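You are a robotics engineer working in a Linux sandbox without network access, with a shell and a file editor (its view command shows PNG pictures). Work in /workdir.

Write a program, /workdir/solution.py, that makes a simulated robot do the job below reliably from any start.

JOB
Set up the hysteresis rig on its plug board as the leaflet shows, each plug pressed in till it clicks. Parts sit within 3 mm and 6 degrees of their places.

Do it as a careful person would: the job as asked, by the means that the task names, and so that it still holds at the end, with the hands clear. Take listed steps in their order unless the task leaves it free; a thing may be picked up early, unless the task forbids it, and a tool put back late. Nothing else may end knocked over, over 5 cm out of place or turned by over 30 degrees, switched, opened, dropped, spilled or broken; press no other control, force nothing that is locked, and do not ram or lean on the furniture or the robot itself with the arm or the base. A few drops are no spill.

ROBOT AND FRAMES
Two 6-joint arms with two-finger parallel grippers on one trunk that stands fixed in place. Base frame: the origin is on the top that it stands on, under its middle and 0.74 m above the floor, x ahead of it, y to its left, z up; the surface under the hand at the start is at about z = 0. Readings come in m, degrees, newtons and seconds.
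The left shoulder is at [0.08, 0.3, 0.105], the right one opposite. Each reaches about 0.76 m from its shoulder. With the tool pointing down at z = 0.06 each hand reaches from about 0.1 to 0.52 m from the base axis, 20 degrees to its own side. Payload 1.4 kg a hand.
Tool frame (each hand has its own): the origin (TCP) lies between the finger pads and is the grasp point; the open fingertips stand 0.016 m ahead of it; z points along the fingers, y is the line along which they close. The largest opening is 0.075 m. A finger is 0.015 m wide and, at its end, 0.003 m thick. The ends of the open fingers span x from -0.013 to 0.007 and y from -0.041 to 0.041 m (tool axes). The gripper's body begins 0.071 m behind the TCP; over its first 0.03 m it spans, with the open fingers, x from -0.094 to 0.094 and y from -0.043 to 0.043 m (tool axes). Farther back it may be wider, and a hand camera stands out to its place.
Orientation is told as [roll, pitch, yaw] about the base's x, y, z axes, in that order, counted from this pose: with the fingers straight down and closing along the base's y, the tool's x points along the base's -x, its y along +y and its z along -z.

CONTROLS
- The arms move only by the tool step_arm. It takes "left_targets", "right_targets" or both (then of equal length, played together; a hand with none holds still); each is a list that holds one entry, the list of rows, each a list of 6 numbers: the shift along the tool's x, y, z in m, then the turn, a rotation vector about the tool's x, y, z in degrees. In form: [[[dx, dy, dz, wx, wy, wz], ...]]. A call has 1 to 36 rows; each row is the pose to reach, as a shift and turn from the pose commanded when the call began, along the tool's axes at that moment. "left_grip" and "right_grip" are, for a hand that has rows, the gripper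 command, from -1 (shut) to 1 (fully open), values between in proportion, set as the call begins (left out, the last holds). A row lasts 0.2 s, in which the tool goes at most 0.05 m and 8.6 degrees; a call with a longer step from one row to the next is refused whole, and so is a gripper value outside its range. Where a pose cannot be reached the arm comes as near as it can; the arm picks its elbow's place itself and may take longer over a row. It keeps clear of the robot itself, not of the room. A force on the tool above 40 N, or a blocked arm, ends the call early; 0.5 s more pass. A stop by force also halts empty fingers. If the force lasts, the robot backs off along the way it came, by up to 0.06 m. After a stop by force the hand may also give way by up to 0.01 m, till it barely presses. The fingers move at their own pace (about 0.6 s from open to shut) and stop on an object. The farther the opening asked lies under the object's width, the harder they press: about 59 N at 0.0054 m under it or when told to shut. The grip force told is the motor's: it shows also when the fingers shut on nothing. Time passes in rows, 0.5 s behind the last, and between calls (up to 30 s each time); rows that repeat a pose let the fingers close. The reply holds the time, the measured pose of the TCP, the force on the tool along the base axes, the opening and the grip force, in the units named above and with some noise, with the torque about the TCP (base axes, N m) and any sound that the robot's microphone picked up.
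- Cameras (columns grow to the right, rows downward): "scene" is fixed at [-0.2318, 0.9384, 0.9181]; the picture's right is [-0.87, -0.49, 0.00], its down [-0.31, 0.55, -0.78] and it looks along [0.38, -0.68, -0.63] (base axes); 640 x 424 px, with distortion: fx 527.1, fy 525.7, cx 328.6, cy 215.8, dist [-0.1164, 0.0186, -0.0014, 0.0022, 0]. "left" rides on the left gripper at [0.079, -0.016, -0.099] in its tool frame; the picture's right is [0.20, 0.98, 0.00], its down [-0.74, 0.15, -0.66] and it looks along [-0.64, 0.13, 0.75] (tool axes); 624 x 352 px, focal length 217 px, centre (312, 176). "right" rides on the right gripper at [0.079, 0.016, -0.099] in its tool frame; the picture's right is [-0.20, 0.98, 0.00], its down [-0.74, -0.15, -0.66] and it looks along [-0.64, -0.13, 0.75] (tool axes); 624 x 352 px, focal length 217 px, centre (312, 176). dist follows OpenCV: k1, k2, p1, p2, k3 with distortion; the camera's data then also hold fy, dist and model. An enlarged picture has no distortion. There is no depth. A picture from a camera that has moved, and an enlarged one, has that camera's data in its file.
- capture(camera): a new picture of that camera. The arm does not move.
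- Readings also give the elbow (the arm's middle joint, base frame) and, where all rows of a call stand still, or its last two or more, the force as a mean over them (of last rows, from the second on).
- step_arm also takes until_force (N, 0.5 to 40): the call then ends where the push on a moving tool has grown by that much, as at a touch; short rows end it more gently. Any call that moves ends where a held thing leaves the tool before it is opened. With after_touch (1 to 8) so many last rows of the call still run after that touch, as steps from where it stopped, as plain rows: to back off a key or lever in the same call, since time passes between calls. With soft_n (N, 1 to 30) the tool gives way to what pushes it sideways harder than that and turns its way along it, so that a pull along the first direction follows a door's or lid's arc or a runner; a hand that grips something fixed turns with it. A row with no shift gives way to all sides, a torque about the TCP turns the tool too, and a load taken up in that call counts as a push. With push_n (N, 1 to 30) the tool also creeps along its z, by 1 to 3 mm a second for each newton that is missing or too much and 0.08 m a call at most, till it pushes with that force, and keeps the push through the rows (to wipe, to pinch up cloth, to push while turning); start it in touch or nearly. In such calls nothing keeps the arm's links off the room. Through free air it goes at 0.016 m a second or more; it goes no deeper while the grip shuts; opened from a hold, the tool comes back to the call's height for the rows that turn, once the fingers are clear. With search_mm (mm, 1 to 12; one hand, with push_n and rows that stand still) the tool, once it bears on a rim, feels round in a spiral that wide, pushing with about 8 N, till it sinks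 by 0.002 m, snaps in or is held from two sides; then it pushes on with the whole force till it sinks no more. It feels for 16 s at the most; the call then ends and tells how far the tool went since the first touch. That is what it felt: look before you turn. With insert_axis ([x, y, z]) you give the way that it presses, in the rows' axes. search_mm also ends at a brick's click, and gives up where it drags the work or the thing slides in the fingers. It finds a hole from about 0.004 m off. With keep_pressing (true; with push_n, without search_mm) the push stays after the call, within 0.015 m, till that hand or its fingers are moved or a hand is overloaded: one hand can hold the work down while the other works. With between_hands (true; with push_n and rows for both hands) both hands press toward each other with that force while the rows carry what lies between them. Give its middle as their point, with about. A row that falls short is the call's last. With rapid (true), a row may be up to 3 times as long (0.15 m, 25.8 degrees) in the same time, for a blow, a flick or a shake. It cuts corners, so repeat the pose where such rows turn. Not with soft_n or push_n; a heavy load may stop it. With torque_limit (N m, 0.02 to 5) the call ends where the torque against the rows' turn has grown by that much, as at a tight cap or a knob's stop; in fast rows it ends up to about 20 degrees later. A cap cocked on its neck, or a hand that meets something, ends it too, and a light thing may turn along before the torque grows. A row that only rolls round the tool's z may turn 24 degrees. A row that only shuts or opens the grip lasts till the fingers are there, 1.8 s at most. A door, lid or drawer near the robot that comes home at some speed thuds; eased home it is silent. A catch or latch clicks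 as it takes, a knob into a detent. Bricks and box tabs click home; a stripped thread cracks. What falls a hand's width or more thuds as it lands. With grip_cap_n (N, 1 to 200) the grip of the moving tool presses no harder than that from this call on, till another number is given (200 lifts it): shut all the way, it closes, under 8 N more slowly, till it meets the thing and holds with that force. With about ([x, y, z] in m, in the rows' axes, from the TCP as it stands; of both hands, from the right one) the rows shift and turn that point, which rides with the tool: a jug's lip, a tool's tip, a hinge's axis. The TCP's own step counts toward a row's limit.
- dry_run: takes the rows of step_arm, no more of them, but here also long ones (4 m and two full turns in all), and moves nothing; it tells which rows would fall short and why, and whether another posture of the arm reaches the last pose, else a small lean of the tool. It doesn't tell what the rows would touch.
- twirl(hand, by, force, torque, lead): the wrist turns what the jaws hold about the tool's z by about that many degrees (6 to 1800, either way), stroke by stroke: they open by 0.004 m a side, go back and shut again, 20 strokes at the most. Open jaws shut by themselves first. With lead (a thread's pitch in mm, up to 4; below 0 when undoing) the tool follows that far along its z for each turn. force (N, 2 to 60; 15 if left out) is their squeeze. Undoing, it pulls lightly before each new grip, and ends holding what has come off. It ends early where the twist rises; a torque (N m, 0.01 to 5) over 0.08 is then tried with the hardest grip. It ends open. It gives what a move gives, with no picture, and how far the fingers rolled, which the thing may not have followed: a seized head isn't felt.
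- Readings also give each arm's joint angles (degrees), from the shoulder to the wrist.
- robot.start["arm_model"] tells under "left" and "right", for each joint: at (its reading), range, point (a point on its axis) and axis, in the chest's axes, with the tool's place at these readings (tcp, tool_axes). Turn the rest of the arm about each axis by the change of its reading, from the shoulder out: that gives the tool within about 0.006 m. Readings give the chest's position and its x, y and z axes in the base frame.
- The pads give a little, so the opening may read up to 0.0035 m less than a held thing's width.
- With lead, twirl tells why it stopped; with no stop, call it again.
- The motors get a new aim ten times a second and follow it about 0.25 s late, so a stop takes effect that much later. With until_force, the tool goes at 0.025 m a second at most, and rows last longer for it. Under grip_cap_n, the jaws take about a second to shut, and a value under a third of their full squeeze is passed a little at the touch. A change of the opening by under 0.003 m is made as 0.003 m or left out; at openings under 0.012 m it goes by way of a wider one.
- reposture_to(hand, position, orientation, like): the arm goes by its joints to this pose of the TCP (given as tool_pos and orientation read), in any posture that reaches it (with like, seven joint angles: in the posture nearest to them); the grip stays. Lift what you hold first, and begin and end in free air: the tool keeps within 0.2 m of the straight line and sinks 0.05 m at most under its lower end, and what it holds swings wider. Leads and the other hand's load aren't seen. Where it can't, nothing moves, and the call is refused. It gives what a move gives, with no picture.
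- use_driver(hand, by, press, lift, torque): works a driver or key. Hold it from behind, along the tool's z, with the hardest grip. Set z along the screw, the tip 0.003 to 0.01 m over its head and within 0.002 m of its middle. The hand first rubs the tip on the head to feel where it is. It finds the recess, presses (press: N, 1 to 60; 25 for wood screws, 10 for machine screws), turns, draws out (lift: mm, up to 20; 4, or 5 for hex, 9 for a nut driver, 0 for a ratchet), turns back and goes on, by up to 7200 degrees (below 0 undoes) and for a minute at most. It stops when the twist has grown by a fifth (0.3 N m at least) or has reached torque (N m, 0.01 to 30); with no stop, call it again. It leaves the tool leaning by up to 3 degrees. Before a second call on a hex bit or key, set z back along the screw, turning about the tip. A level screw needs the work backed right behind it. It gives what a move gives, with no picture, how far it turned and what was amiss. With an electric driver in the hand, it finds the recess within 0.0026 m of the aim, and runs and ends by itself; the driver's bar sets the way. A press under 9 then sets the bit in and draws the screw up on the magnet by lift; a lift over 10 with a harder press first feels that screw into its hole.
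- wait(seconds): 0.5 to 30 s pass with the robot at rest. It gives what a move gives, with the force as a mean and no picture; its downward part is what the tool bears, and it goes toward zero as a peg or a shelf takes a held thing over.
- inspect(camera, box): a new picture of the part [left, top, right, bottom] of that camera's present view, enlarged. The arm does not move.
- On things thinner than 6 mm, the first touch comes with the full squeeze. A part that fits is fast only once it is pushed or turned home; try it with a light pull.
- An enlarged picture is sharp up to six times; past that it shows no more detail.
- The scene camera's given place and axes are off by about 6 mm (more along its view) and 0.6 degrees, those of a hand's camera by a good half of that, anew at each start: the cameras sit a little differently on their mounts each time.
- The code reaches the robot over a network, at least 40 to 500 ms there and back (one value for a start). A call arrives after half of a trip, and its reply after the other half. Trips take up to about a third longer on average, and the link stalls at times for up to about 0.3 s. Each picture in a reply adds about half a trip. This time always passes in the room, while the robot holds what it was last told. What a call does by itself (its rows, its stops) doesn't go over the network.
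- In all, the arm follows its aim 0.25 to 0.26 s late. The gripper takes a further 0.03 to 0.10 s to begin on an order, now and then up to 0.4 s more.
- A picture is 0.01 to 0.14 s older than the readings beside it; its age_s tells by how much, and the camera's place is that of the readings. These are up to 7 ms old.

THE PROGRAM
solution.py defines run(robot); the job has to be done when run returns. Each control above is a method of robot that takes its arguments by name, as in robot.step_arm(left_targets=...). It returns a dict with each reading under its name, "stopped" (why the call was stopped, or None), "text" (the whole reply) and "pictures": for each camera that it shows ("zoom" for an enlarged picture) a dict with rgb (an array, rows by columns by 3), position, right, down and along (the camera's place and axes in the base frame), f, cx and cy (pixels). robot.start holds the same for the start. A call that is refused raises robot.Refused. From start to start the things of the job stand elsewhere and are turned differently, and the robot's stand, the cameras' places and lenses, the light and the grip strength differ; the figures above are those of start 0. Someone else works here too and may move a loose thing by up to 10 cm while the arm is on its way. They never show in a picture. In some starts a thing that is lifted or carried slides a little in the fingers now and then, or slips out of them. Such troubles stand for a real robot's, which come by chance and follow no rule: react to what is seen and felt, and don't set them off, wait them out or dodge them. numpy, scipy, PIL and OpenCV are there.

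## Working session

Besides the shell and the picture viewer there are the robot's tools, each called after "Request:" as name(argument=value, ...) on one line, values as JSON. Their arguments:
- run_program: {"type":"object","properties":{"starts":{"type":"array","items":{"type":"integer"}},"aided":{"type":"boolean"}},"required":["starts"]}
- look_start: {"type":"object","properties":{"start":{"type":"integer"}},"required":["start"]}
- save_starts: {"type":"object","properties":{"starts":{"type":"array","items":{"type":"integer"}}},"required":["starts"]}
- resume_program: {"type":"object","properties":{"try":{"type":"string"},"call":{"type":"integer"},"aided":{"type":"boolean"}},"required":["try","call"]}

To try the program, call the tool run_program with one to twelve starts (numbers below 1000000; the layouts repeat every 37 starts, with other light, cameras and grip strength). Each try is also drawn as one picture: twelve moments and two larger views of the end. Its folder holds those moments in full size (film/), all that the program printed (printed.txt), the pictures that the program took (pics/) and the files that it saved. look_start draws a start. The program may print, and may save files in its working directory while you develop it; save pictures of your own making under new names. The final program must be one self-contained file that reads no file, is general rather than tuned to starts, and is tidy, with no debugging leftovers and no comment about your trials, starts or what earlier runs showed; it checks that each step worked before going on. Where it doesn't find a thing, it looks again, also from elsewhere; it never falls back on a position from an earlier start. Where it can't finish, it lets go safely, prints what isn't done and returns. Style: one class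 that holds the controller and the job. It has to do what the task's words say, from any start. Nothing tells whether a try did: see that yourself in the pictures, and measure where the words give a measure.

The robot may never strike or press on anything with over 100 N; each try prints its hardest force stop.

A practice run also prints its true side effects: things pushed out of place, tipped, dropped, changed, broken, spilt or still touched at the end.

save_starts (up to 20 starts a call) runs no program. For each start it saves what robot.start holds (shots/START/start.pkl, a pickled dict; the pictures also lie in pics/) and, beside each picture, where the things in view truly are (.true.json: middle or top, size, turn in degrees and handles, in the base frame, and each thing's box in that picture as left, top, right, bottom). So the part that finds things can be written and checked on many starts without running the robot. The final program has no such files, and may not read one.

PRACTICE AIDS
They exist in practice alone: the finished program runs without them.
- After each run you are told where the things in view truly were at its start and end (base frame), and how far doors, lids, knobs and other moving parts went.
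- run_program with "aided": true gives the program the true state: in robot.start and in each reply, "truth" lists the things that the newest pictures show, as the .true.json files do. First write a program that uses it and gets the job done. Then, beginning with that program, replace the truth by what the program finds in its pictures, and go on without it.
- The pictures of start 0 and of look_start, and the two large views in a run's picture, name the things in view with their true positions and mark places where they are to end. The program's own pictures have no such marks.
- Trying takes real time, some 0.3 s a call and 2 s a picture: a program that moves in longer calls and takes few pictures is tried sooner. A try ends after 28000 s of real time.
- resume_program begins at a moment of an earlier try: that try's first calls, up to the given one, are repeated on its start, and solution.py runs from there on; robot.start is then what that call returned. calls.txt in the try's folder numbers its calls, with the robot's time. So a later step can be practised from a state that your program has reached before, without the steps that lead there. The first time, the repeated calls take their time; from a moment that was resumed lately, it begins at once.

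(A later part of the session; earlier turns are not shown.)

```bash
cd /workdir && cat src/g_rig*
```

```text
# ---------------------------------------------------------------- the robot at work

# Joint angles of the right arm; the left arm mirrors them.
PARK = (-40, -15, 105, 80, 0, 0)
SURVEY = [(-35, -9, 93, 80, -17, 7), (-7, -16, 95, 77, 14, 78), (2, 13, 80, 74, 36, 99), (42, -8, 102, 79, 20, 107),
          (52, -13, 100, 77, -5, -32), (30, -31, 128, 25, 44, -93), (49, 1, 86, 79, 11, -87), (-37, 5, 88, 82, -45, -83),
          (0, 8, 107, 80, -39, -34)]
MIRROR = {"right": np.ones(6), "left": np.array([-1, 1, 1, 1, -1, -1])}
PLAY = np.array([0.6, 0, 0, 0.5, 1, 1.2])
WIDEST, LOOKING = 0.075, 0.019
BLOCKED = 3.6 * MM  # A lag beyond what the joints' friction makes.
CORE_SEAT = shift(0, CRADLE_Y * MM, BOARD_TOP * MM)
# The leaflet's steps: the parts of each and their places on the board.
STEPS = [[(kind, shift(x * MM, y * MM, BOARD_TOP * MM)) for kind in kinds for x, y in SOCKETS[kind]]
         for kinds in (("link",), ("white", "yellow", "orange", "green"))]
STEPS += [[("core", CORE_SEAT)], *([(kind, CORE_SEAT @ shift(x * MM, 0, 0.04))] for kind, x in COILS.items()),
          [("yoke", CORE_SEAT @ shift(z=0.07))]]
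NAMES = {"link": "link plug", "white": "fuse plug", "yellow": "yellow resistor plug", "orange": "orange resistor plug",
         "green": "capacitor plug", "core": "ferrite core", "red": "red coil", "blue": "blue coil", "yoke": "ferrite yoke"}
MOST_TROUBLES, MOST_TRANSFERS, MOST_DABS = 14, 70, 24


class HysteresisRig:
    """The controller of both arms and the job. Whatever goes wrong raises RuntimeError and leads to a new survey."""

    def __init__(self, robot):
        self.robot, self.rng = robot, np.random.default_rng(0)
        self.held, self.way_out, self.stations, self.shunned, self.clicked = None, {}, [], [], False
        self.lens = {hand: robot.start["pictures"][hand] for hand in HANDS}
        self.read, self.joints, self.width, self.mounts, self.zero = {}, {}, {}, {}, dict.fromkeys(HANDS, 0)
        self.note(robot.start)
        for hand in HANDS:
            # The tool's readings lie a steady bit beside the cameras' places, and are brought in line with them.
            self.mounts[hand] = inverse(self.read[hand]) @ self.camera_pose(self.lens[hand])
            self.zero[hand] = self.read[hand][:3, :3] @ (self.mounts[hand][:3, 3] - CAMERA_PLACE[hand])
            self.mounts[hand][:3, 3] = CAMERA_PLACE[hand]
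        self.note(robot.start)
        self.aim, self.aim_known = dict(self.read), dict.fromkeys(HANDS, True)
        self.errors = np.zeros(ERROR_COUNT)
        self.arms = {hand: arm_errors(self.errors, hand) for hand in HANDS}
        self.cast, self.slabs, self.parts, self.cloth = {}, {}, [], np.zeros(MAP_SIZE, np.float32)
        self.steps = [[Record(kind=kind, pose=pose, part=None) for kind, pose in step] for step in STEPS]

    # ------------------------------------------------------------ moving

    def note(self, reply):
        self.reply = reply
        self.clicked |= "snap" in reply["text"]
        for hand in HANDS:
            pose = shift(*np.array(reply[hand + "_tool_pos"]) + self.zero[hand])
            pose[:3, :3] = Rotation.from_euler("xyz", reply[hand + "_orientation"], degrees=True).as_matrix() @ DOWN[:3, :3]
            self.read[hand], self.joints[hand], self.width[hand] = pose, backward(hand, pose), reply[hand + "_grip_width"]

    def tool(self, hand):
        return true_tool(self.arms[hand], self.joints[hand])

    def lag(self, hand):
        """How far the tool is above the pose that it was sent to: it grows as the tool presses on something."""
        return self.read[hand][2, 3] - self.aim[hand][2, 3]

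    def play(self, hand, rows, touching=False, **options):
        """Sends the arm through rows of joint angles and keeps track of the pose that it was last sent to."""
        if joint_room(np.array(rows)).min() < -1:
            raise RuntimeError("a pose is out of reach")
        poses = forward(hand, np.array(rows))
        for first in range(0, len(poses), 36):
            steps = [twist_of(inverse(self.aim[hand]) @ pose) / (1, 1, 1, DEG, DEG, DEG) for pose in poses[first:first + 36]]
            self.note(self.robot.step_arm(**{hand + "_targets": [np.array(steps).tolist()]}, **options))
            self.aim[hand] = poses[first:first + 36][-1]
            self.trace_move(hand, len(steps), touching, options)  #D
            miss = twist_of(inverse(self.aim[hand]) @ self.read[hand])
            allowed = 4 * MM if "out of reach" in self.reply["text"] else np.inf if touching or not self.aim_known[hand] else 0.015
            if self.reply["stopped"] or np.linalg.norm(miss[:3]) > allowed:
                self.aim[hand], self.aim_known[hand] = self.read[hand], False
                raise RuntimeError(f"the arm was stopped: {self.reply['stopped']}" if self.reply["stopped"] else "the arm fell short")
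        if not touching:
            self.aim[hand] = self.aim[hand] @ pose_of(miss * (0.3 if self.aim_known[hand] else 1))
            self.aim_known[hand] = True

    def follow(self, hand, waypoints, pace=0.04, **options):
        """Moves through joint waypoints, slowly at both ends."""
        waypoints = [backward(hand, self.aim[hand]), *waypoints]
        if not np.isfinite(waypoints).all():
            raise RuntimeError("a pose is out of reach")
        dense = np.concatenate([np.linspace(a, b, 25) for a, b in zip(waypoints, waypoints[1:])])
        poses = forward(hand, dense)
        way = np.r_[0, np.cumsum([max(distance, angle * 0.005) + 1e-7 for distance, angle in map(apart, poses, poses[1:])])]
        speed = np.minimum(min(pace, 0.038), 0.008 + 0.5 * np.minimum(way, way[-1] - way))
        clock = np.r_[0, np.cumsum(np.diff(way) / np.maximum(speed[1:], speed[:-1]))]
        ticks = np.linspace(0, clock[-1], int(clock[-1]) + 2)[1:]
        rows = np.stack([np.interp(ticks, clock, column) for column in dense.T], 1)
        self.play(hand, [*rows, rows[-1]], **options)

    def line(self, hand, tool, pace=0.02, **options):
        """Moves the tool straight to a pose."""
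        start = true_tool(self.arms[hand], backward(hand, self.aim[hand]))
        twist = twist_of(inverse(start) @ tool)
        self.follow(hand, joints_for(self.arms[hand], np.array([start @ pose_of(twist * k / 4) for k in (1, 2, 3, 4)])), pace, **options)

    def ease_to(self, hand, tool, touching=False):
        """Comes down to a pose with every joint turning one way, so that its play always lies on the same side."""
        joints, above = joints_for(self.arms[hand], np.array([tool, shift(z=6 * MM) @ tool]))
        start = above + np.where(above - joints > -0.1, PLAY, -PLAY)
        self.play(hand, [start, start, (start + joints) / 2, joints, joints], touching)

    def set_fingers(self, hand, opening, touching=True):
        self.play(hand, [backward(hand, self.aim[hand])], touching, **self.grip(hand, opening))

    @staticmethod
    def grip(hand, opening):
        return {hand + "_grip": float(np.clip(2 * opening / WIDEST - 1, -1, 1))}

    def heights(self, without=None, more=()):
        """The height map of everything that is known to stand on the table."""
        slabs = {name: pose for name, pose in self.slabs.items() if name != "leaflet"}
        leaflet = leaflet_solids(self.slabs["leaflet"]) if "leaflet" in self.slabs else []
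        return height_map([*FIXTURES, *leaflet, *solids_of(slabs, self.standing(without)), *more])

    def standing(self, without=None):
        return [part for part in self.parts if part is not without and not (self.held and part is self.held.part)]

    def holds(self, hand):
        return self.held is not None and self.held.hand == hand

    def tool_points(self, hand, opening):
        """Points on the gripper and on what it holds."""
        if self.holds(hand):
            return np.r_[gripper_points(hand, self.width[hand]), carry(inverse(self.held.grasp), SHAPES[self.held.part.kind].outline)]
        return gripper_points(hand, opening)

    def travel(self, hand, joints, opening=LOOKING):
        """Goes round or over everything to these joint angles; the other arm is parked first."""
        other = OTHER[hand]
        if not np.allclose(joints, PARK * MIRROR[hand]):
            self.park(other)
        heights = self.heights(more=arm_solids(self.arms[other], self.joints[other], self.width[other]))
        near_map, points = widened(heights, MM) - 2 * MM, self.tool_points(hand, opening)
        for margin, cloth in ((0.02, self.cloth), (0.008, 0.5 * self.cloth)):
            path = route(near_map, widened(np.maximum(heights, cloth), margin), self.arms[hand], self.joints[hand], joints, points, self.rng)
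            if path:
                return self.follow(hand, path, 2 * margin, **({} if self.holds(hand) else self.grip(hand, opening)))
        raise RuntimeError("there is no free way")

    def park(self, hand):
        if abs(self.joints[hand] - PARK * MIRROR[hand]).max() > 4:
            self.travel(hand, PARK * MIRROR[hand])

    def leave(self, hand):
        """Takes the hand out of a tight place by the way that was kept free for it."""
        if hand in self.way_out:
            self.line(hand, self.way_out.pop(hand))

    # ------------------------------------------------------------ looking

    @staticmethod
    def camera_pose(picture):
        u, _, v = np.linalg.svd(np.c_[picture["right"], picture["down"], picture["along"]])
        pose = shift(*picture["position"])
        pose[:3, :3] = u @ v
        return pose

    def mount(self, hand):
        return self.mounts[hand] @ self.arms[hand].mount

    def picture(self, hand, box=None):
        """A view from the hand's camera, enlarged to the box if one is given."""
        reply = self.robot.inspect(camera=hand, box=box) if box else self.robot.capture(camera=hand)
        picture = reply["pictures"]["zoom" if box else hand]
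        self.clicked |= "snap" in reply["text"]
        self.read[hand] = self.camera_pose(picture) @ inverse(self.mounts[hand])
        self.joints[hand] = backward(hand, self.read[hand])
        view = Record(hand=hand, joints=self.joints[hand], rgb=picture["rgb"], f=picture["f"], whole=not box,
                      centre=np.array([picture["cx"], picture["cy"]]) - 0.5, carried=gripper_solids(self.width[hand]),
                      image=cv2.GaussianBlur(picture["rgb"], (0, 0), 0.6), blurred=cv2.GaussianBlur(picture["rgb"], (0, 0), 1.8))
        self.set_pose(view)
        self.trace_view(view)  #D
        return view

    def set_pose(self, view):
        tool = true_tool(self.arms[view.hand], view.joints)
        view.pose, view.obstacles = tool @ self.mount(view.hand), placed(view.carried, tool)

    def prepare(self, view, margin):
        """Labels the view's colours, leaving out the hand."""
        view.labels = labelled(view.rgb, self.cast[view.hand])
        paint(view, view.obstacles, margin)
        view.pale = np.where(view.labels == LABEL["dark"], labelled(view.rgb, self.cast[view.hand], 1.7), view.labels)
        return view

    def look(self, hand, point, size):
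        """An enlarged view that takes in so many metres round the point."""
        lens = self.lens[hand]
        whole = np.array(lens["rgb"].shape[1::-1])
        x, y, z = carry(inverse(self.tool(hand) @ self.mount(hand)), point[None])[0]
        extent = whole * np.clip(size * lens["f"] / z / whole[1], 1 / 6, 1)
        corner = np.clip(np.array([x, y]) / z * lens["f"] + (lens["cx"], lens["cy"]) - extent / 2, 0, whole - extent)
        return self.prepare(self.picture(hand, np.r_[corner, corner + extent].round().astype(int).tolist()), MM)

    def with_load(self, view):
        """The view with what the hand holds counted as a part of the hand."""
        if self.holds(view.hand):
            view.carried = view.carried + placed(SHAPES[self.held.part.kind].solids, inverse(self.held.grasp))
            self.set_pose(view)
        return view

    def look_around(self, point, count, size=0.14):
        """Near views of a point from different sides."""
        far_map, solids = widened(np.maximum(self.heights(), self.cloth), 0.025), solids_of(self.slabs, self.standing())
        choices = {hand: viewpoints(far_map, self.arms[hand], self.mount(hand), point, solids, self.tool_points(hand, LOOKING), self.rng)
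                   for hand in HANDS}
        hand = max(HANDS, key=lambda hand: len(choices[hand][0]))
        joints, eyes = choices[hand]
        views = []
        for index in spread_out(eyes, min(count, len(eyes))) if len(eyes) else ():
            self.travel(hand, joints[index])
            views.append(self.prepare(self.with_load(self.look(hand, point, size)), 3 * MM))
        return views

    def survey(self):
        """Looks over the whole table with both hands, and learns from it where everything is, the hands included."""
        views = []
        for hand in HANDS:
            self.park(hand)
        for hand in HANDS:
            width, height = self.lens[hand]["rgb"].shape[1::-1]
            poses, heights = SURVEY * MIRROR[hand], widened(self.heights(), 0.012)
            for joints in poses[arm_is_clear(heights, self.arms[hand], poses, self.tool_points(hand, LOOKING))]:
                self.travel(hand, joints)
                boxes = [0, 0, width // 2, height // 2], [width // 2, 0, width, height // 2], None
                views += [self.with_load(self.picture(hand, box)) for box in boxes]
            if hand not in self.cast:
                self.cast[hand] = colour_cast([view for view in views if view.hand == hand])
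        self.locate_slabs([self.prepare(view, 3 * MM) for view in views])
        self.locate_parts(views)

    def locate_slabs(self, views):
        """Finds the board, the block, the tray and the leaflet, and the arms' errors from how they show."""
        wholes = [view for view in views if view.whole]

        def sightings(name, pose, reaches, prior):
            result = []
            for group in (views[first:first + 3] for first in range(0, len(views), 3)):
                found = fit(group if reaches[0] < 10 else group[2:], SHAPES[name], pose, prior, reaches)
                if found.count > 50 and found.score > 0.4:
                    information = loosened(found.information * found.score ** 4, stiffness(0.6, 0.12)) + np.eye(6)
                    result.append(Record(hand=group[0].hand, name=name, joints=group[0].joints, seen=inverse(group[0].pose) @ found.pose,
                                         root=np.linalg.cholesky(information).T, weight=(found.score - 0.4) * found.count))
            return result

        def learn(slabs, seen):
            if len(seen) < 3:
                raise RuntimeError("the plug board does not show")
            self.errors, slabs, _ = calibrate(self.errors, slabs, seen, self.mounts)
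            self.arms = {hand: arm_errors(self.errors, hand) for hand in HANDS}
            for view in views:
                self.set_pose(view)
            return slabs

        def guesses(name, planes, yaws, count):
< truncated lines 260-445 >
... place, cost in zip(best.places, best.arrived) if not place.on and cost < best.cost][-200:]
                    return best
        raise RuntimeError("no way to bring the " + " or the ".join(sorted({NAMES[goal.kind] for goal in goals})))

    def finger_gap(self, heights, hand, tool, width):
        """The widest gap beside a part that the fingers have room for."""
        return next((gap for gap in FINGER_GAPS if headroom(heights, carry(tool, gripper_points(hand, width + 2 * gap))) > 0), FINGER_GAPS[-1])

    # ------------------------------------------------------------ handling

    def pick(self, plan):
        """Takes the part up; returns False if it lies so differently that a new plan is needed."""
        hand, part, grasp = plan.hand, plan.part, plan.grasp
        planned = part.pose @ grasp
        gap = self.finger_gap(plan.maps[1], hand, planned, plan.width)
        gap = max(gap, min(self.finger_gap(plan.maps[0], hand, planned, plan.width), FINGER_GAPS[1]))
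        self.trace("pick", part.kind, hand=hand, cost=plan.cost, tool=planned, width=plan.width, gap=gap, on=part.on)  #D
        self.shunned.append((hand, planned))
        self.travel(hand, joints_for(self.arms[hand], planned @ shift(z=-BACK_OFF)), plan.width + 2 * gap)
        tool = self.sight(hand, part) @ grasp
        distance, angle = apart(planned, tool)
        if distance > 8 * MM or angle > 12:
            self.shunned.pop()
            return False
        self.way_out[hand] = tool @ shift(z=-BACK_OFF)
        self.line(hand, tool @ shift(z=-0.026))
        tool = self.sight(hand, part) @ grasp
        self.line(hand, tool @ shift(z=-0.022))
        self.line(hand, tool, 0.008, touching=True)
        if np.linalg.norm(self.read[hand][:3, 3] - self.aim[hand][:3, 3]) > 3.5 * MM:
            raise RuntimeError(f"the fingers do not get round the {NAMES[part.kind]}")
        self.set_fingers(hand, 0)
        if abs(self.width[hand] + MM - plan.width) > 3.5 * MM:
            self.set_fingers(hand, min(plan.width, self.width[hand] + 0.02) + 2 * gap)
            raise RuntimeError(f"the fingers do not shut squarely on the {NAMES[part.kind]}")
        self.held = Record(hand=hand, part=part, grasp=grasp, width=plan.width, origin=part.pose, troubles=0)
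        self.way_out[hand] = shift(z=ENTRY[part.kind] + 0.018 if part.on else 0.03) @ tool
        offset = twist_of(inverse(grasp) @ inverse(self.sight(hand, part)) @ self.tool(hand))
        self.held.grasp, part.on = grasp @ pose_of(offset * (1, 1, 1, 0, 1, 0)), None
        self.leave(hand)
        self.look_at_held()
        self.shunned.pop()
        return True

    def bring(self, pose, pace=0.02, **options):
        """Moves the held part straight to a pose."""
        self.line(self.held.hand, pose @ self.held.grasp, pace, **options)

    def release(self, pose, heights):
        """Lets the part go where it is and draws the hand back."""
        held = self.held
        tool = pose @ held.grasp
        self.set_fingers(held.hand, held.width + 2 * self.finger_gap(heights, held.hand, self.tool(held.hand), held.width))
        self.held, self.way_out[held.hand] = None, tool @ shift(z=-BACK_OFF)
        self.leave(held.hand)

    def set_down(self, place, heights):
        """Sets the held part down on flat ground."""
        hand, part, pose = self.held.hand, self.held.part, place.pose
        self.travel(hand, joints_for(self.arms[hand], shift(z=0.03) @ pose @ self.held.grasp))
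        self.look_at_held()
        self.way_out[hand] = shift(z=0.03) @ pose @ self.held.grasp
        self.bring(shift(z=6 * MM) @ pose)
        for depth in (1.5 * MM, 3.5 * MM):
            self.bring(shift(z=-depth) @ pose, 0.004, touching=True)
            if self.lag(hand) > MM:
                break
        if self.lag(hand) > 6.5 * MM:
            raise RuntimeError(f"something is in the way of the {NAMES[part.kind]}")
        pose = shift(z=self.lag(hand) - depth) @ pose
        self.bring(pose, touching=True)
        part.pose = place.pose
        self.release(pose, heights)

    def sight_target(self, place, seat):
        """Where the hand sees the held part's seat; the part is measured in the same view."""
        hand, kind = self.held.hand, self.held.part.kind
        point = (self.slabs[place.on] @ seat @ shift(z=ENTRY[kind] / 2))[:3, 3]
        view = self.look(hand, point, 0.11 if kind in SOCKETS else 0.16)
        self.sight_held(view)
        slab = self.sight_slab(view, place.on)
        if kind in SOCKETS or kind == "core":
            return slab @ seat
        core = next(part for part in self.parts if part.kind == "core")
        change = slab @ inverse(self.slabs["board"])
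        obstacles = placed(solids_of(self.slabs, self.standing(core)), change) + self.load_solids(hand)
        found = refit(view, SHAPES["core"], slab @ CORE_SEAT, slab @ CORE_SEAT, (0.6, 0.6, 0.2), (0.5, 0.15, 0.6), obstacles, self.rng)
        self.trace_fit(view, "core", slab @ CORE_SEAT, found, obstacles)  #D
        return (found.pose @ inverse(CORE_SEAT) if found.score > 0.4 else slab) @ seat

    def line_up(self, place, seat):
        """Hovers with the part just over its seat till two looks agree; returns the seat as the hand sees it."""
        hand, hover = self.held.hand, shift(z=ENTRY[self.held.part.kind] + 5 * MM)
        target = self.sight_target(place, seat)
        for _ in range(4):
            before = target @ self.held.grasp
            self.ease_to(hand, target @ hover @ self.held.grasp)
            target = self.sight_target(place, seat)
            distance, angle = apart(before, target @ self.held.grasp)
            self.trace("line up", distance=distance / MM, angle=angle)  #D
            if distance < 2 * MM and angle < 1.5:
                break
        return target

    def lower(self, target):
        """Lowers the part into its seat, bit by bit; returns where it went in, or None if it is held up."""
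        hand, kind = self.held.hand, self.held.part.kind
        first, last = ENTRY[kind] - 7 * MM, 3 * MM if kind in SOCKETS else 0
        self.ease_to(hand, target @ shift(z=ENTRY[kind] + 4 * MM) @ self.held.grasp, touching=True)
        for height in np.linspace(first, last, 1 + int(np.ceil((first - last) / 0.011 - 0.01))):
            self.bring(target @ shift(z=height), 0.005, touching=True)
            self.trace("feel", height=height / MM, lag=self.lag(hand) / MM)  #D
            if self.lag(hand) > (BLOCKED if height == first else 1.6 * BLOCKED):
                return None
            target = shift(*0.5 * (self.read[hand] - self.aim[hand])[:2, 3]) @ target
        return target

    def feel_in(self, place, seat):
        """Dabs the part at its seat till it sinks in; each miss is looked at and tells where to try next."""
        hand, kind = self.held.hand, self.held.part.kind
        rim, misses, drift = shift(z=ENTRY[kind]), [], np.zeros(3)
        tip = shift(z=-ENTRY[kind]) if kind in SOCKETS or kind == "yoke" else np.eye(4)
        for dab in range(MOST_DABS):
            if dab % 6 == 0:
                target = self.line_up(place, seat)
            sight = (self.held.grasp @ self.mount(hand))[:3, 3]
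            aimed = likeliest_seat(kind, sight, misses, self.rng)
            x, y, yaw = aimed - drift
            spot = target @ shift(x * MM, y * MM) @ turn(2, yaw)
            entered = self.lower(spot)
            if entered is not None:
                return entered
            seen = self.sight_target(place, seat)
            misses.append(offset_of(inverse(seen) @ self.tool(hand) @ inverse(self.held.grasp) @ tip))
            self.trace("miss", aimed=aimed, at=misses[-1], off=twist_of(inverse(seen @ rim) @ self.tool(hand) @ inverse(self.held.grasp))[2:5] / (MM, DEG, DEG))  #D
            drift += 0.4 * np.clip(misses[-1] - aimed, -2, 2)
            self.bring(spot @ rim @ shift(z=8 * MM), touching=True)
        raise RuntimeError(f"the {NAMES[kind]} does not go in")

    def press(self, hand, tool):
        """Presses down beyond this pose, harder and harder, till a plug clicks, and eases off again."""
        aside = np.zeros(2)
        for depth in (4, 9, 13, 16, 19, 22, 25):
            force = np.array(self.reply[hand + "_force"])
            if self.clicked or force[2] > 29:
                break
            aside += 0.4 * MM * (force - force.clip(-5, 5))[:2]
            self.line(hand, shift(*aside, -depth * MM) @ tool, 0.003, touching=True)
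        self.trace("press", depth=depth, clicked=self.clicked, force=self.reply[hand + "_force"], lag=self.lag(hand) / MM)  #D
        self.line(hand, tool, 0.008, touching=True)

    def press_on_top(self, hand, plug):
        """Presses a plug that stands in its socket with the shut fingertips."""
        tool, away = self.tool(hand), self.tool(hand)
        tips = carry(tool, np.array([(-5, 0, 16), (7, 0, 16)]) * MM)
        lowest = np.average(tips, 0, np.exp((tips[:, 2].min() - tips[:, 2]) / MM))
        tool = shift(*(plug @ shift(z=0.028))[:3, 3] - lowest) @ tool
        self.way_out[hand] = away
        self.line(hand, shift(z=0.018) @ tool, **self.grip(hand, 0))
        self.line(hand, shift(z=3 * MM) @ tool, 0.008, touching=True)
        self.press(hand, tool)
        self.line(hand, shift(z=0.018) @ tool, touching=True)
        self.line(hand, self.way_out.pop(hand), **self.grip(hand, 0.045))

    def insert(self, place, heights):
        """Puts the held part into a socket, into the cradle or onto the core."""
        hand, part = self.held.hand, self.held.part
        seat, above = inverse(self.slabs[place.on]) @ place.pose, shift(z=ENTRY[part.kind] + 0.018)
        clicks = place.goal is not None and part.kind in SOCKETS
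        self.shunned.append((hand, place.pose @ self.held.grasp))
        self.travel(hand, joints_for(self.arms[hand], place.pose @ above @ self.held.grasp))
        self.way_out[hand], self.clicked = place.pose @ above @ self.held.grasp, False
        target = self.feel_in(place, seat)
        if clicks:
            self.press(hand, target @ self.held.grasp)
        elif part.kind not in SOCKETS or place.on == "block":
            self.bring(target @ shift(z=-1.5 * MM), 0.003, touching=True)
        part.pose, part.on = self.slabs[place.on] @ seat, place.on
        self.release(target, heights)
        for _ in range(2):
            if clicks and not self.clicked:
                self.press_on_top(hand, self.sight(hand, part) @ shift(z=-(inverse(self.slabs[place.on] @ seat) @ part.pose)[2, 3]))
        if clicks and self.clicked:
            part.pose, place.goal.part = self.slabs[place.on] @ seat, part
        else:
            self.sight(hand, part)
        miss = inverse(self.slabs[place.on] @ seat) @ part.pose
        distance, angle = apart(np.eye(4), miss)
        self.trace("placed", part.kind, on=place.on, goal=place.goal is not None, clicked=self.clicked, miss=twist_of(miss) / (MM, MM, MM, DEG, DEG, DEG))  #D
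        if place.goal and not clicks and distance < 2.5 * MM and angle < 5:
            place.goal.part = part
        if place.goal is None or place.goal.part:
            self.shunned.pop()

    def transfer(self, goals):
        """Brings a part to one of these goals, or one station nearer to it."""
        if self.held and (self.held.troubles > 1 or all(goal.kind != self.held.part.kind for goal in goals)):
            self.put_away()
            raise RuntimeError("a part had to be put aside")
        plan = self.best_plan(goals)
        if not self.held and not self.pick(plan):
            return
        cost, place = self.best_place(plan)
        if cost > plan.cost:
            plan = self.best_plan([plan.goal])
            cost, place = self.best_place(plan)
        self.trace("place", plan.part.kind, cost=cost, on=place.on, goal=place.goal is not None, pose=place.pose, tool=place.pose @ self.held.grasp)  #D
        (self.insert if place.on else self.set_down)(place, plan.maps[1])

    def put_away(self):
        """Sets the held part down on free ground by feel, however it lies in the fingers."""
        hand, part = self.held.hand, self.held.part
        heights, maps = self.maps(part)
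        places = self.places_for(part, None, heights, 1500)
        cost, place = self.best_place(Record(places=places, arrived=np.zeros(len(places)), maps=maps))
        pose = place.pose if cost < np.inf else self.held.origin
        self.travel(hand, joints_for(self.arms[hand], shift(z=0.03) @ pose @ self.held.grasp))
        for height in np.arange(0.021, -0.01, -0.003):
            self.bring(shift(z=height) @ pose, touching=True)
            if self.lag(hand) > 2 * MM:
                break
        part.pose = pose
        self.release(shift(z=height + self.lag(hand)) @ pose, maps[0])

    # ------------------------------------------------------------ the job

    def recover(self):
        """Gets both hands out of where they are, and notes whether the part is still held."""
        if self.held:
            self.held.troubles += 1
            self.set_fingers(self.held.hand, 0)
            if self.width[self.held.hand] < 0.006:
                self.parts = self.standing()
                self.held = None
        for hand in HANDS:
            self.leave(hand)

    def work(self):
        troubles, surveyed = 0, False
        for _ in range(MOST_TRANSFERS):
            try:
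                if not surveyed:
                    self.recover()
                    self.survey()
                    surveyed = True
                step = next((step for step in self.steps if not all(goal.part for goal in step)), None)
                if step:
                    self.transfer([goal for goal in step if not goal.part])
                    continue
                self.check_goals(self.look_around((self.slabs["board"] @ shift(z=0.05))[:3, 3], 3, 0.3))
                if all(goal.part for goal in self.goals()):
                    break
                raise RuntimeError("a part has left its place")
            except (RuntimeError, self.robot.Refused) as trouble:
                print("Looking again:", trouble)
                self.trace("TROUBLE", str(trouble))  #D
                troubles, surveyed = troubles + 1, False
                if troubles >= MOST_TROUBLES:
                    break
        self.finish()

    def finish(self):
        """Lets go of what is held, takes the hands clear and tells what is not done."""
        for action in (self.recover, lambda: self.held and self.put_away(), *(lambda hand=hand: self.park(hand) for hand in HANDS)):
            try:
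                action()
            except (RuntimeError, self.robot.Refused) as trouble:
                print("While taking the hands clear:", trouble)
        undone = [NAMES[goal.kind] for goal in self.goals() if not goal.part]
        print("Not in place: " + ", ".join(undone) if undone else "The hysteresis rig is set up.")


def run(robot):
    HysteresisRig(robot).work()
```

```bash
cd /workdir && sed -n 258,448p src/g_rig.py
```

```text
        def guesses(name, planes, yaws, count):
            found = slab_guesses(wholes, name, planes, yaws)
            if len(found) < count:
                raise RuntimeError(f"the {name} does not show")
            return found[:count]

        board, = guesses("board", [shift(z=BOARD_TOP * MM)], range(0, 180, 6), 1)
        trials = [(pose, sightings("board", pose, (25, 15, 8, 4, 2, 1), stiffness(20, 4))) for pose in (board, board @ turn(2, 180))]
        board, seen = max(trials, key=lambda trial: sum(sighting.weight for sighting in trial[1]))
        slabs = learn({"board": board}, seen)
        slabs = learn(slabs, sightings("board", slabs["board"], (12, 7, 4, 2, 1), stiffness(10, 2)))
        woods = sorted(guesses("block", [shift(z=0.014)], range(0, 180, 4), 2), key=lambda pose: pose[1, 3])
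        slabs.update(block=shift(z=0.006) @ woods[0], tray=shift(z=0.006) @ woods[1])
        for reaches, prior in (((12, 7, 4, 2, 1), stiffness(8, 1.5)), ((5, 3, 2, 1), stiffness(4, 0.7))):
            slabs = learn(slabs, sum((sightings(name, pose, reaches, prior) for name, pose in slabs.items()), []))
        leaning = [shift(x=x) @ turn(2, -90) @ turn(0, 60) @ shift(y=0.1525) for x in np.arange(0.38, 0.6, 0.015)]
        slabs["leaflet"] = fit(wholes, SHAPES["leaflet"], *guesses("leaflet", leaning, [0], 1), stiffness(20, 2), (20, 12, 6, 3, 2)).pose
        for name, pose in slabs.items():
            self.move_slab(name, pose)

    def move_slab(self, name, pose):
        """Notes a slab's new place; what is seated in it goes along."""
        for part in self.parts:
            if part.on == name:
                part.pose = pose @ inverse(self.slabs[name]) @ part.pose
        self.slabs[name] = pose

    def goals(self):
        return [goal for step in self.steps for goal in step]

    def locate_parts(self, views):
        """Finds the parts that are not yet in place, with nearer looks where one is doubtful or missing."""
        self.check_goals(views)
        known = [goal.part for goal in self.goals() if goal.part]
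        former = [part for part in self.standing() if all(part is not other for other in known)]
        if self.held:
            self.held.part.pose = shift(z=1)
            known.append(self.held.part)
        for looks_left in (2, 1, 0):
            colours = colour_map(views, self.slabs, known)
            found = find_parts(views, colours, self.slabs, known, former, self.rng)
            for part in found:
                part.pose = part.pose if part.on else settled(part.kind, part.pose, self.slabs)
            self.parts = known + found
            self.cloth = cloth_heights(colours, solids_of(self.slabs, self.parts))
            self.trace_parts()  #D
            known = known + [part for part in found if part.merit > SURE]
            former = [part for part in found if part.merit <= SURE]
            points = [middle_of(part) for part in former]
            for kind, count in PART_COUNTS.items():
                if sum(part.kind == kind for part in self.parts) < count:
                    points += spots(colours, kind, solids_of(self.slabs, self.parts))[:2]
            if not points or not looks_left:
                return
            for point in points[:4]:
                views = views + self.look_around(point, 3)

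    def check_goals(self, views):
        """Takes back every goal whose part these views plainly do not show in its place."""
        for goal in self.goals():
            if goal.part:
                share, count = colour_share(views, SHAPES[goal.kind], goal.part.pose, solids_of(self.slabs, self.standing(goal.part)))
                self.trace("check", goal.kind, share=share, count=count)  #D
                if count > 12 and share < 0.3:
                    goal.part.on, goal.part = None, None

    def sight_slab(self, view, name):
        """Where this view shows the board or the block; its noted place follows by half."""
        others = {other: pose for other, pose in self.slabs.items() if other != name}
        obstacles = solids_of(others, self.standing()) + self.load_solids(view.hand)
        pose = self.slabs[name]
        frame = shift(*self.tool(view.hand)[:2, 3], pose[2, 3])
        found = refit(view, SHAPES[name], pose, frame, (4, 4, 1.5), (0.5, 0.5, 1.2), obstacles, self.rng)
        self.trace_fit(view, name, pose, found, obstacles)  #D
        if found.score < 0.4 or found.count < 20:
            raise RuntimeError(f"the {name} is not where it was")
        step = twist_of(inverse(frame) @ found.pose @ inverse(pose) @ frame) * (0.5, 0.5, 0, 0, 0, 0.5)
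        self.move_slab(name, frame @ pose_of(step) @ inverse(frame) @ pose)
        return found.pose

    def load_solids(self, hand):
        return placed(SHAPES[self.held.part.kind].solids, self.tool(hand) @ inverse(self.held.grasp)) if self.holds(hand) else []

    def sight(self, hand, part):
        """Where the hand, standing close before it, sees a part; how deep it lies follows from what bears it."""
        shape, level = SHAPES[part.kind], abs(part.pose[2, :3]).max() > 0.9999
        view = self.look(hand, middle_of(part), 0.12 if part.on or part.kind not in SOCKETS else 0.09)
        change, spread = np.eye(4), ((2.5, 2.5, 0.6), (0.3, 0.3, 4)) if level else ((2.5, 2.5, 1.5), (2, 2, 4))
        if part.on:
            change = self.sight_slab(view, part.on) @ inverse(self.slabs[part.on])
            spread = (0.3, 0.3, 0.2 if part.on == "block" else 2), (0.3, 0.3, 1)
        obstacles = placed(solids_of(self.slabs, self.standing(part)), change)
        frame = change @ shift(*part.pose[:3, 3] if part.on else middle_of(part))
        found = refit(view, shape, change @ part.pose, frame, *spread, obstacles, self.rng)
        self.trace_fit(view, part.kind, change @ part.pose, found, obstacles)  #D
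        if found.score < 0.35 or found.share < 0.25:
            raise RuntimeError(f"the {NAMES[part.kind]} is not where it was")
        part.pose = settled(part.kind, found.pose, self.slabs) if level and not part.on else inverse(change) @ found.pose
        return found.pose

    def sight_held(self, view):
        """Measures how the part lies in the fingers; its distance from the camera is kept unless it has slid."""
        held, tool = self.held, self.tool(view.hand)
        shape, pose = SHAPES[held.part.kind], tool @ inverse(held.grasp)
        x, _, z = carry(inverse(held.grasp), shape.middle[None])[0] - self.mount(view.hand)[:3, 3]
        frame = tool @ turn(1, np.arctan2(x, z) / DEG)
        kept, slid = (refit(view, shape, pose, frame, *spread, [], self.rng)
                      for spread in (((1, 0.5, 0.25), (0.4, 0.4, 0.4)), ((5, 0.5, 3), (0.5, 10, 0.5))))
        found = slid if slid.score > kept.score + 0.1 else kept
        self.trace_fit(view, held.part.kind, pose, found, [], f"held({slid.score - kept.score:.2f})")  #D
        if found.score < 0.4 or found.share < 0.25:
            raise RuntimeError(f"the {NAMES[held.part.kind]} does not show in the fingers")
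        held.grasp = inverse(found.pose) @ tool

    def look_at_held(self):
        hand, shape = self.held.hand, SHAPES[self.held.part.kind]
        self.sight_held(self.look(hand, carry(self.tool(hand) @ inverse(self.held.grasp), shape.middle[None])[0], 0.05 + 2 * shape.half.max()))

    # ------------------------------------------------------------ planning

    def places_for(self, part, goal, heights, count):
        """The goal in every way round, and so many places where the part could be set down on its way."""
        board = self.slabs["board"]
        turns = turn(2, np.arange(0, 360, 90 if part.kind in COILS else 180))
        places = [Record(pose=board @ goal.pose @ way, on="board", goal=goal, extra=0) for way in turns] if goal else []
        if count and goal and part.kind in SOCKETS:
            places += [Record(pose=seat @ way, on=name, goal=None, extra=1 if name == "block" else 3)
                       for name, seat in plug_seats(self.slabs) for way in turns
                       if all(apart(seat, other.pose)[0] > 0.03 for other in self.standing(part))]
        if count:
            centre = self.tool(self.held.hand)[:3, 3] if self.held else middle_of(part)
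            free = np.maximum(heights, widened(self.cloth, 0.02) * (widened(self.cloth, 0.02) > 0.021))
            rests = [pose for kind, pose in self.stations if kind == part.kind] + list(resting_places(part.kind, free, centre, count, self.rng))
            places += [Record(pose=pose, on=None, goal=None, extra=0.5) for pose in rests]
        return places

    def place_costs(self, maps, hand, kind, grasps, places, gap=FINGER_GAPS[1]):
        """The cost of each place with each grasp; sockets have to be in the camera's view, and failures are shunned."""
        poses, seated = np.array([place.pose for place in places]), np.array([place.on is not None for place in places])
        costs = handling_costs(maps, self.arms[hand], grasps, poses, np.where(seated, ENTRY[kind] + 0.018, 0.03), gap)
        dip = camera_dip(poses, grasps)
        costs += np.where(seated[:, None], np.where(dip > 0.33, 5 * np.maximum(0.62 - dip, 0), np.inf), 2.5 * np.maximum(0.45 - dip, 0))
        for failed in (tool for own, tool in self.shunned if own == hand):
            for i in np.flatnonzero(np.linalg.norm(poses[:, :3, 3] - failed[:3, 3], axis=1) < 0.09):
                tools = inverse(failed) @ poses[i] @ grasps.tool
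                costs[i] += 2 * (np.linalg.norm(tools[:, :3, 3], axis=1) < 0.02) * (np.trace(tools[:, :3, :3], axis1=1, axis2=2) > 2.85)
        return costs

    def maps(self, part):
        heights = self.heights(part)
        return heights, [widened(heights, MM)] + [widened(np.maximum(heights, self.cloth), margin) for margin in (3 * MM, 6 * MM)]

    def plan(self, part, goal, count):
        """The cheapest chain of transfers that takes a part to its goal: its cost and its first grasp."""
        heights, maps = self.maps(part)
        grasps, places = GRASPS[part.kind], self.places_for(part, goal, heights, count)
        costs = np.hstack([self.place_costs(maps, hand, part.kind, grasps, places) for hand in HANDS])
        arrived, holding = costs_to_go(costs, places)
        plan = Record(part=part, goal=goal, places=places, arrived=arrived, maps=maps)
        if self.held:
            plan.cost = self.best_place(plan)[0]
            return plan
        roomy, tight = (np.hstack([self.place_costs(maps, hand, part.kind, grasps, [part], gap)[0] for hand in HANDS]) for gap in FINGER_GAPS[1:])
        totals = np.minimum(roomy, tight + 0.7) + holding
        hand, index = divmod(totals.argmin(), len(grasps.tool))
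        plan.cost, plan.hand, plan.grasp, plan.width = totals.min(), HANDS[hand], grasps.tool[index], grasps.width[index]
        return plan

    def best_place(self, plan):
        """The cheapest of the plan's places for the part as it lies in the fingers, and its cost."""
        held = self.held
        grasp = Record(tool=held.grasp[None], width=np.array([held.width]), cost=np.zeros(1))
        roomy, tight = (self.place_costs([plan.maps[0] - sunk, *plan.maps[1:]], held.hand, held.part.kind, grasp, plan.places, gap)[:, 0]
                        for gap, sunk in zip(FINGER_GAPS[1:], (0, 1.5 * MM)))
        totals = np.minimum(roomy, tight + 0.7) + plan.arrived
        return totals.min(), plan.places[totals.argmin()]

    def best_plan(self, goals):
        """A plan for one of these goals; those farthest from the plug block's arm come first."""
        for goal in sorted(goals, key=lambda goal: -np.linalg.norm((self.slabs["board"] @ goal.pose)[:3, 3] - arm_root("right"))):
            parts = [self.held.part] if self.held else [part for part in self.parts if all(part is not other.part for other in self.goals())]
            parts = [part for part in parts if part.kind == goal.kind]
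            best = Record(cost=np.inf)
            for count, good_enough in ((0, 5), (400, 10), (1600, np.inf)):
                best = min([best] + [self.plan(part, goal, count) for part in parts], key=lambda plan: plan.cost)
                if best.cost < good_enough:
                    self.stations = [(goal.kind, place.pose) for place, cost in zip(best.places, best.arrived) if not place.on and cost < best.cost][-200:]
                    return best
        raise RuntimeError("no way to bring the " + " or the ".join(sorted({NAMES[goal.kind] for goal in goals})))
```

```bash
cd /workdir && cat src/f_plan.py
```

```text
# ---------------------------------------------------------------- free room

MAP_LOW, MAP_CELL, MAP_SIZE = np.array([-0.3, -1.0]), MM, (1200, 2000)


def surface(solids, spacing):
    """Points on the surfaces of convex solids, about so far apart."""
    points = []
    for solid in solids:
        for triangle in solid.corners[ConvexHull(solid.corners).simplices]:
            count = int(np.linalg.norm(triangle - np.roll(triangle, 1, 0), axis=1).max() / spacing * 2) + 1
            points += [np.array([i, j, count - i - j]) @ triangle / count for i in range(count + 1) for j in range(count + 1 - i)]
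    points = np.array(points)
    kept = list(np.unique(np.concatenate([s.corners for s in solids]).round(5), axis=0))
    distance = np.linalg.norm(points[:, None] - kept, axis=2).min(1)
    while distance.max() > spacing * 0.75:
        kept.append(points[distance.argmax()])
        distance = np.minimum(distance, np.linalg.norm(points - kept[-1], axis=1))
    return np.array(kept)


FINGER_POINTS = np.r_[surface(FINGERS[1][:1], 8 * MM), surface(FINGERS[1][1:], 20 * MM)]
BODY_POINTS = {hand: np.r_[surface(PALM[:1], 30 * MM), surface(PALM[1:], 45 * MM), surface(CAMERA[hand] + STALK[hand], 22 * MM)]
               for hand in HANDS}
LINK_SOLIDS = {1: cuboid(-38, 38, -42, 42, -40, 300), 2: cuboid(-85, 32, -36, 36, -30, 280), 3: cuboid(-97, 35, -36, 36, 10, 105)}
LINK_POINTS = {link: surface([solid], 60 * MM) for link, solid in LINK_SOLIDS.items()}
FIXTURES = [cuboid(-120, 45, -50, 50, 0, 400)] + [cuboid(20, 100, 300 * s - 102, 300 * s + 102, 0, 20) for s in (-1, 1)] + [
    cuboid(15, 110, 300 * s - 50, 300 * s + 50, 0, 150) for s in (-1, 1)]
BODY_ZONES = np.array([[(60, 300, 0), (52, 130, 48)], [(62, 300, 0), (48, 48, 158)], [(-25, 0, 0), (72, 62, 900)]]) * MM


def gripper_points(hand, width):
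    finger = FINGER_POINTS + (0, width / 2, 0)
    return np.r_[finger, finger * (1, -1, 1), BODY_POINTS[hand]]


def arm_solids(arm, joints, width):
    links = true_links(arm, joints)
    return (sum((placed([solid], links[link]) for link, solid in LINK_SOLIDS.items()), [])
            + placed(gripper_solids(width) + CAMERA[arm.hand] + STALK[arm.hand], links[-1]))


def height_map(solids):
    """The height of the tallest solid over each cell of the table."""
    heights = np.zeros(MAP_SIZE, np.float32)
    for solid in sorted(solids, key=lambda solid: solid.corners[:, 2].max()):
        cells = ((solid.corners[:, :2] - MAP_LOW) / MAP_CELL * 16)[:, ::-1].round().astype(np.int32)
        cv2.fillConvexPoly(heights, cv2.convexHull(cells), float(solid.corners[:, 2].max()), shift=4)
    return heights


def widened(heights, margin):
    size = 2 * round(margin / MAP_CELL) + 1
    return cv2.dilate(heights, np.ones((size, size), np.uint8)) + margin


def headroom(heights, points):
    """How far the points lie above the map, at the least, for each set of points."""
    cells = np.clip((points[..., :2] - MAP_LOW) / MAP_CELL + 0.5, 0, np.array(MAP_SIZE) - 1).astype(np.int32)
    return (points[..., 2] - heights[cells[..., 0], cells[..., 1]]).min(-1)


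def leaflet_solids(pose):
    """The leaning leaflet as a flight of steps, with the room behind it."""
    return placed([cuboid(-215, 215, y, y + 10.2, -6, 1) for y in np.arange(-153, 153, 10.2)] + [cuboid(-215, 215, 150, 153, -130, 0)], pose)


def cloth_heights(colours, solids):
    """Mounds over the large coloured patches that no known thing explains."""
    cells = FLOOR_PLAN.size // 2
    share = colours.shares[:cells, [LABEL[name] for name in ("blue", "yellow", "red", "green")]].max(1)
    covered = ((share > 0.6) & (clearance(colours.points[:cells], solids) > 0.012)).reshape(FLOOR_PLAN.shape[:2]).astype(np.uint8)
    covered = cv2.morphologyEx(cv2.morphologyEx(covered, cv2.MORPH_CLOSE, np.ones((3, 3))), cv2.MORPH_OPEN, np.ones((7, 7)))
    inside = cv2.distanceTransform(covered, cv2.DIST_L2, 3) * CELL
    corner = (FLOOR_PLAN[0, 0] - MAP_LOW) / MAP_CELL
    scale = np.array([[CELL / MAP_CELL, 0, corner[1]], [0, CELL / MAP_CELL, corner[0]]])
    return cv2.warpAffine(np.minimum(1.5 * inside, 0.1), scale, MAP_SIZE[::-1])


def off_itself(hand, joints, tool_points):
    """For each row of joint angles: does the robot, going by its readings, take the hand to be clear of its body?"""
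    links = link_poses(hand, joints)
    points = carry(links[-1], tool_points[::2])
    meets = (abs(carry(inverse(links[1]), points) - (0, 0, 0.13)) < (0.041, 0.041, 0.175)).all(2)
    for middle, half in BODY_ZONES:
        meets |= (abs(points * (1, SIDE[hand], 1) - middle) < half).all(2)
    return ~meets.any(1)


def arm_is_clear(heights, arm, joints, tool_points):
    """For each row of joint angles: is the arm, with these points of the tool's frame, above the map and off itself?"""
    links = true_links(arm, joints)
    clear = ((headroom(heights, carry(links[-1], tool_points)) > 0) & (headroom(heights, carry(links[3], LINK_POINTS[3])) > 0)
             & (headroom(heights, carry(links[2], LINK_POINTS[2])) > 0))
    near = clear & (links[-1][:, 0, 3] < 0.33)
    clear[near] = off_itself(arm.hand, joints[near], tool_points)
    return clear


def route(near_map, far_map, arm, start, goal, tool_points, rng):
    """Joint waypoints to the goal that keep well above the map, and just above it close to both ends; or None."""
    ends = true_tool(arm, np.array([start, goal]))

    def free(a, b):
        joints = np.linspace(a, b, int(abs(b - a).max()) + 3)[1:]
        probes = carry(true_tool(arm, joints), tool_points[::40])
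        close = np.linalg.norm(probes[:, None] - carry(ends, tool_points[::40]), axis=3).max(2).min(1) < 0.055
        return all(arm_is_clear(heights, arm, joints[rows], tool_points).all()
                   for heights, rows in ((near_map, close), (far_map, ~close)) if rows.any())

    def length(*joints):
        return sum(np.linalg.norm((b - a) * (1, 1.5, 1, 0.6, 0.5, 0.3)) for a, b in zip(joints, joints[1:]))

    if free(start, goal):
        return [goal]
    exits = joints_for(arm, np.concatenate([np.r_[shift(z=rise) @ ends, ends @ shift(z=-rise)] for rise in (0.03, 0.05, 0.08)]))
    for spread in (2, 7, 20):
        vias = start + rng.uniform(-0.3, 1.3, (70, 1)).clip(0, 1) * (goal - start) + rng.normal(0, spread, (70, 6))
        vias[:, 1:3] -= rng.uniform(0, 15 + spread, (70, 1)) * (1, 0.3)
        vias = np.r_[exits, vias.clip(JOINT_LOW + 4, JOINT_HIGH - 4)]
        vias = vias[joint_room(vias) > 3]
        vias = vias[arm_is_clear(far_map, arm, vias, tool_points)]
        firsts, lasts = [via for via in vias if free(start, via)], [via for via in vias if free(via, goal)]
        for a, b in sorted(itertools.product(firsts, lasts), key=lambda pair: length(start, *pair, goal))[:150]:
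            if free(a, b):
                return [a, b, goal]
    return None


def viewpoints(far_map, arm, mount, point, solids, tool_points, rng):
    """Joint angles at which the hand's camera has a near and free view of the point, with the camera's places."""
    count = 1500
    aimed = turn(2, rng.uniform(0, 360, count)) @ turn(0, rng.uniform(125, 175, count)) @ turn(2, rng.uniform(0, 360, count))
    eyes = point - aimed[:, :3, 2] * rng.uniform(0.15, 0.26, (count, 1))
    cameras = aimed @ turn(0, -20)
    cameras[:, :3, 3] = eyes
    joints = joints_for(arm, cameras @ inverse(mount))
    keep = (joint_room(joints) > 5) & ~hidden(point, eyes, [s for s in solids if clearance(point[None], [s])[0] > 0])
    keep[keep] = arm_is_clear(far_map, arm, joints[keep], tool_points)
    return joints[keep], eyes[keep]


# ---------------------------------------------------------------- grasps and transfers

FINGER_GAPS = (7 * MM, 4.5 * MM, 2.5 * MM)
BACK_OFF = 0.045
SIGHT_LINES = {hand: np.linspace((0, 0, 0.008), CAMERA_PLACE[hand] - (0, 0, 0.035), 14)[1:] for hand in HANDS}
ENTRY = {"core": 12 * MM, "yoke": 7 * MM, **dict.fromkeys(COILS, 50 * MM), **dict.fromkeys(SOCKETS, 14 * MM)}
# A grip is the axis along which the fingers close, the point that they close on, the width, the room that the open
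# fingers have to leave, and the spots of the pad (x, z, cost) that may lie on that point.
PLUG_PADS = [(0, 6.5, 0), (0, 10, 0.15), (0, 13.5, 0.45)]
GRIPS = {"link": [(0, (0, 0, 14.5), 18, 3, PLUG_PADS), (1, (0, 0, 14.5), 36, 3, PLUG_PADS)]
         + [(2, (x, 0, 14), 28, 0.4, [(0, 16, 1), (7, 16, 1.3), (-5, 16, 1.3)]) for x in (-2.8, 2.8)],
         "red": [(axis, (0, 0, 8), 43, 3, [(0, 4, 0), (0, 10, 0.3)]) for axis in (0, 1)],
         "core": [(axis, (0, 0, z), 20, 3, [(0, 9, cost), (0, 13, cost + 0.3)]) for axis, z, cost in ((1, 13, 0), (2, 10, 0.5))]
         + [(axis, (x, 0, 53), 20, 3, [(0, 5, 0.6), (0, 9, 0.7), (0, 13, 0.9)]) for axis in (0, 1) for x in (-34, 34)],
         "yoke": [(axis, (0, 0, z), 20, 3, [(0, 6, cost), (0, 10, cost + 0.2)]) for axis, z, cost in ((1, 11, 0), (2, 10, 0.5))]}


def grasps_of(kind):
    """The tool's poses in the part's frame in which the hand fits round it, with their widths and costs."""
    shape, rows = SHAPES[kind], []
    for axis, point, width, room, pads in GRIPS[kind]:
        closing = (turn(2, -90), np.eye(4), turn(0, 90))[axis]
        opening = width * MM + 2 * FINGER_GAPS[1]
        points, solids = np.concatenate([gripper_points(hand, opening) for hand in HANDS]), gripper_solids(opening)
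        for (x, z, cost), angle, flip in itertools.product(pads, np.arange(0, 360, 7.5), (0, 180)):
            tool = shift(*np.array(point) * MM) @ closing @ turn(1, angle) @ turn(2, flip) @ shift(-x * MM, 0, -z * MM)
            if min(clearance(carry(tool, points), shape.solids).min(), clearance(carry(inverse(tool), shape.skin), solids).min()) > room * MM:
                rows.append((tool, width * MM, cost))
    return Record(**dict(zip(("tool", "width", "cost"), map(np.array, zip(*rows)))))


GRASPS = {kind: grasps_of(kind) for kind in GRIPS}
GRASPS.update(dict.fromkeys(SOCKETS, GRASPS["link"]), blue=GRASPS["red"])


def handling_costs(maps, arm, grasps, poses, lifts, gap=FINGER_GAPS[1]):
    """What it costs to take up or set down a part in each pose with each grasp; infinite where it cannot be done."""
    costs = np.full((len(poses), len(grasps.tool)), np.inf)
    downward = -poses[:, 2, :3] @ grasps.tool[:, :3, 2].T
    for width in np.unique(grasps.width):
        i, j = np.nonzero((downward > 0.5) & (grasps.width == width))
        tools = poses[i] @ grasps.tool[j]
        points = gripper_points(arm.hand, width + 2 * gap)
        keep = headroom(maps[0], carry(tools, points[::9])) > 0
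        keep[keep] = joint_room(backward(arm.hand, inverse(arm.stand) @ tools[keep]) - arm.offset) > 3
        i, j, tools = i[keep], j[keep], tools[keep]
        lifted = tools.copy()
        lifted[:, 2, 3] += lifts[i]
        joints = joints_for(arm, np.array([tools, lifted, tools @ shift(z=-BACK_OFF)]))
        room = joint_room(joints).min(0)
        keep = (room > 3) & (abs(joints - joints[0]).max((0, 2)) < 45)
        for stage in (0, 2):
            keep[keep] = arm_is_clear(maps[0], arm, joints[stage, keep], points)
        i, j, tools, room = i[keep], j[keep], tools[keep], room[keep]
        cramped = sum(headroom(heights, carry(tools, points)) < 0 for heights in maps[1:])
        screened = headroom(maps[0], carry(tools, SIGHT_LINES[arm.hand])) < 0
        costs[i, j] = 1 + grasps.cost[j] + (1 - downward[i, j]) + 0.06 * np.maximum(12 - room, 0) + 0.35 * cramped + 3 * screened
    return costs


def camera_dip(poses, grasps):
    """The sine of the angle at which the hand's camera looks down on a part in each pose, for each grasp."""
    return -poses[:, 2, :3] @ (grasps.tool[:, :3, :3] @ (-0.58, 0, 0.81)).T


def resting_places(kind, heights, centre, count, rng):
    """Poses in which the part can be set down on flat, free ground: near the centre or between the arms."""
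    shape = SHAPES[kind]
    rests = UPRIGHTS[[2, 3, 2, 3, 4, 5] if kind in SOCKETS else [0, 0, 4, 5] if kind == "core" else [0]]
    trials = 8 * count
    spots = np.where(rng.random((trials, 1)) < 0.5, rng.normal(centre[:2], 0.13, (trials, 2)), rng.normal((0.28, 0), 0.1, (trials, 2)))
    poses = turn(2, rng.uniform(0, 360, trials)) @ rests[rng.integers(0, len(rests), trials)] @ shift(*-shape.middle)
    poses[:, :2, 3] += spots
    around = carry(poses, shape.middle + (shape.outline - shape.middle) + 9 * MM * np.sign(shape.outline - shape.middle))
    cells = np.clip((around[..., :2] - MAP_LOW) / MAP_CELL, 0, np.array(MAP_SIZE) - 1).astype(int)
    ground = heights[cells[..., 0], cells[..., 1]]
    level = np.isin((ground[:, 0] / MM).round(), (0, TRAY_TOP, BOARD_TOP)) & (np.ptp(ground, axis=1) < 0.1 * MM)
    poses[:, 2, 3] += ground[:, 0] - carry(poses, shape.outline)[..., 2].min(1)
    return poses[level & (abs(spots - (0.3, 0)) < (0.17, 0.5)).all(1)][:count]


def costs_to_go(costs, places):
    """The least cost of the transfers to a goal: once a part has come to each place, and once it is held in each grasp."""
    extra = np.array([place.extra for place in places])
    arrived = np.where([place.goal is not None for place in places], 0, np.inf)
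    for _ in range(4):
        arrived = np.minimum(arrived, extra + (costs + (costs + arrived[:, None]).min(0)).min(1))
    return arrived, (costs + arrived[:, None]).min(0)


# ---------------------------------------------------------------- feeling for a seat

# Where a part's two ends lie from its middle, as x + iy, and how far each may be off its seat; in millimetres.
FITS = {"core": (44, 0.8), "yoke": (44, 0.8), **dict.fromkeys(COILS, (10, 1.0)), **dict.fromkeys(SOCKETS, (9.5j, 1.4))}


def offset_of(pose):
    """The sideways part of a small displacement: x and y in millimetres, yaw in degrees."""
    return twist_of(pose)[[0, 1, 5]] / (MM, MM, DEG)


def misfit(kind, offsets):
    """How far these offsets take the worse end of a part off its seat, counted in what the seat allows."""
    end, allowed = FITS[kind]
    middle, swing = offsets[..., 0] + 1j * offsets[..., 1], 1j * offsets[..., 2] * DEG * end
    return np.maximum(abs(middle + swing), abs(middle - swing)) / allowed


def likeliest_seat(kind, sight, misses, rng):
    """The offset at which a part should go in, given those at which it did not; pictures err most along the sight."""
    guesses = rng.standard_t(4, (3000, 3)) * (0.9, 0.4, 0.3) @ turn(2, np.arctan2(sight[1], sight[0]) / DEG)[:3, :3].T
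    weights = np.ones(len(guesses))
    for miss in misses:
        weights *= 1 - 0.85 / (1 + misfit(kind, guesses - miss) ** 8)
    trials = np.r_[np.zeros((1, 3)), guesses[rng.choice(len(guesses), 200, p=weights / weights.sum())]]
    return trials[(np.exp(-0.6 * misfit(kind, trials[:, None] - guesses) ** 2) @ weights).argmax()]
```

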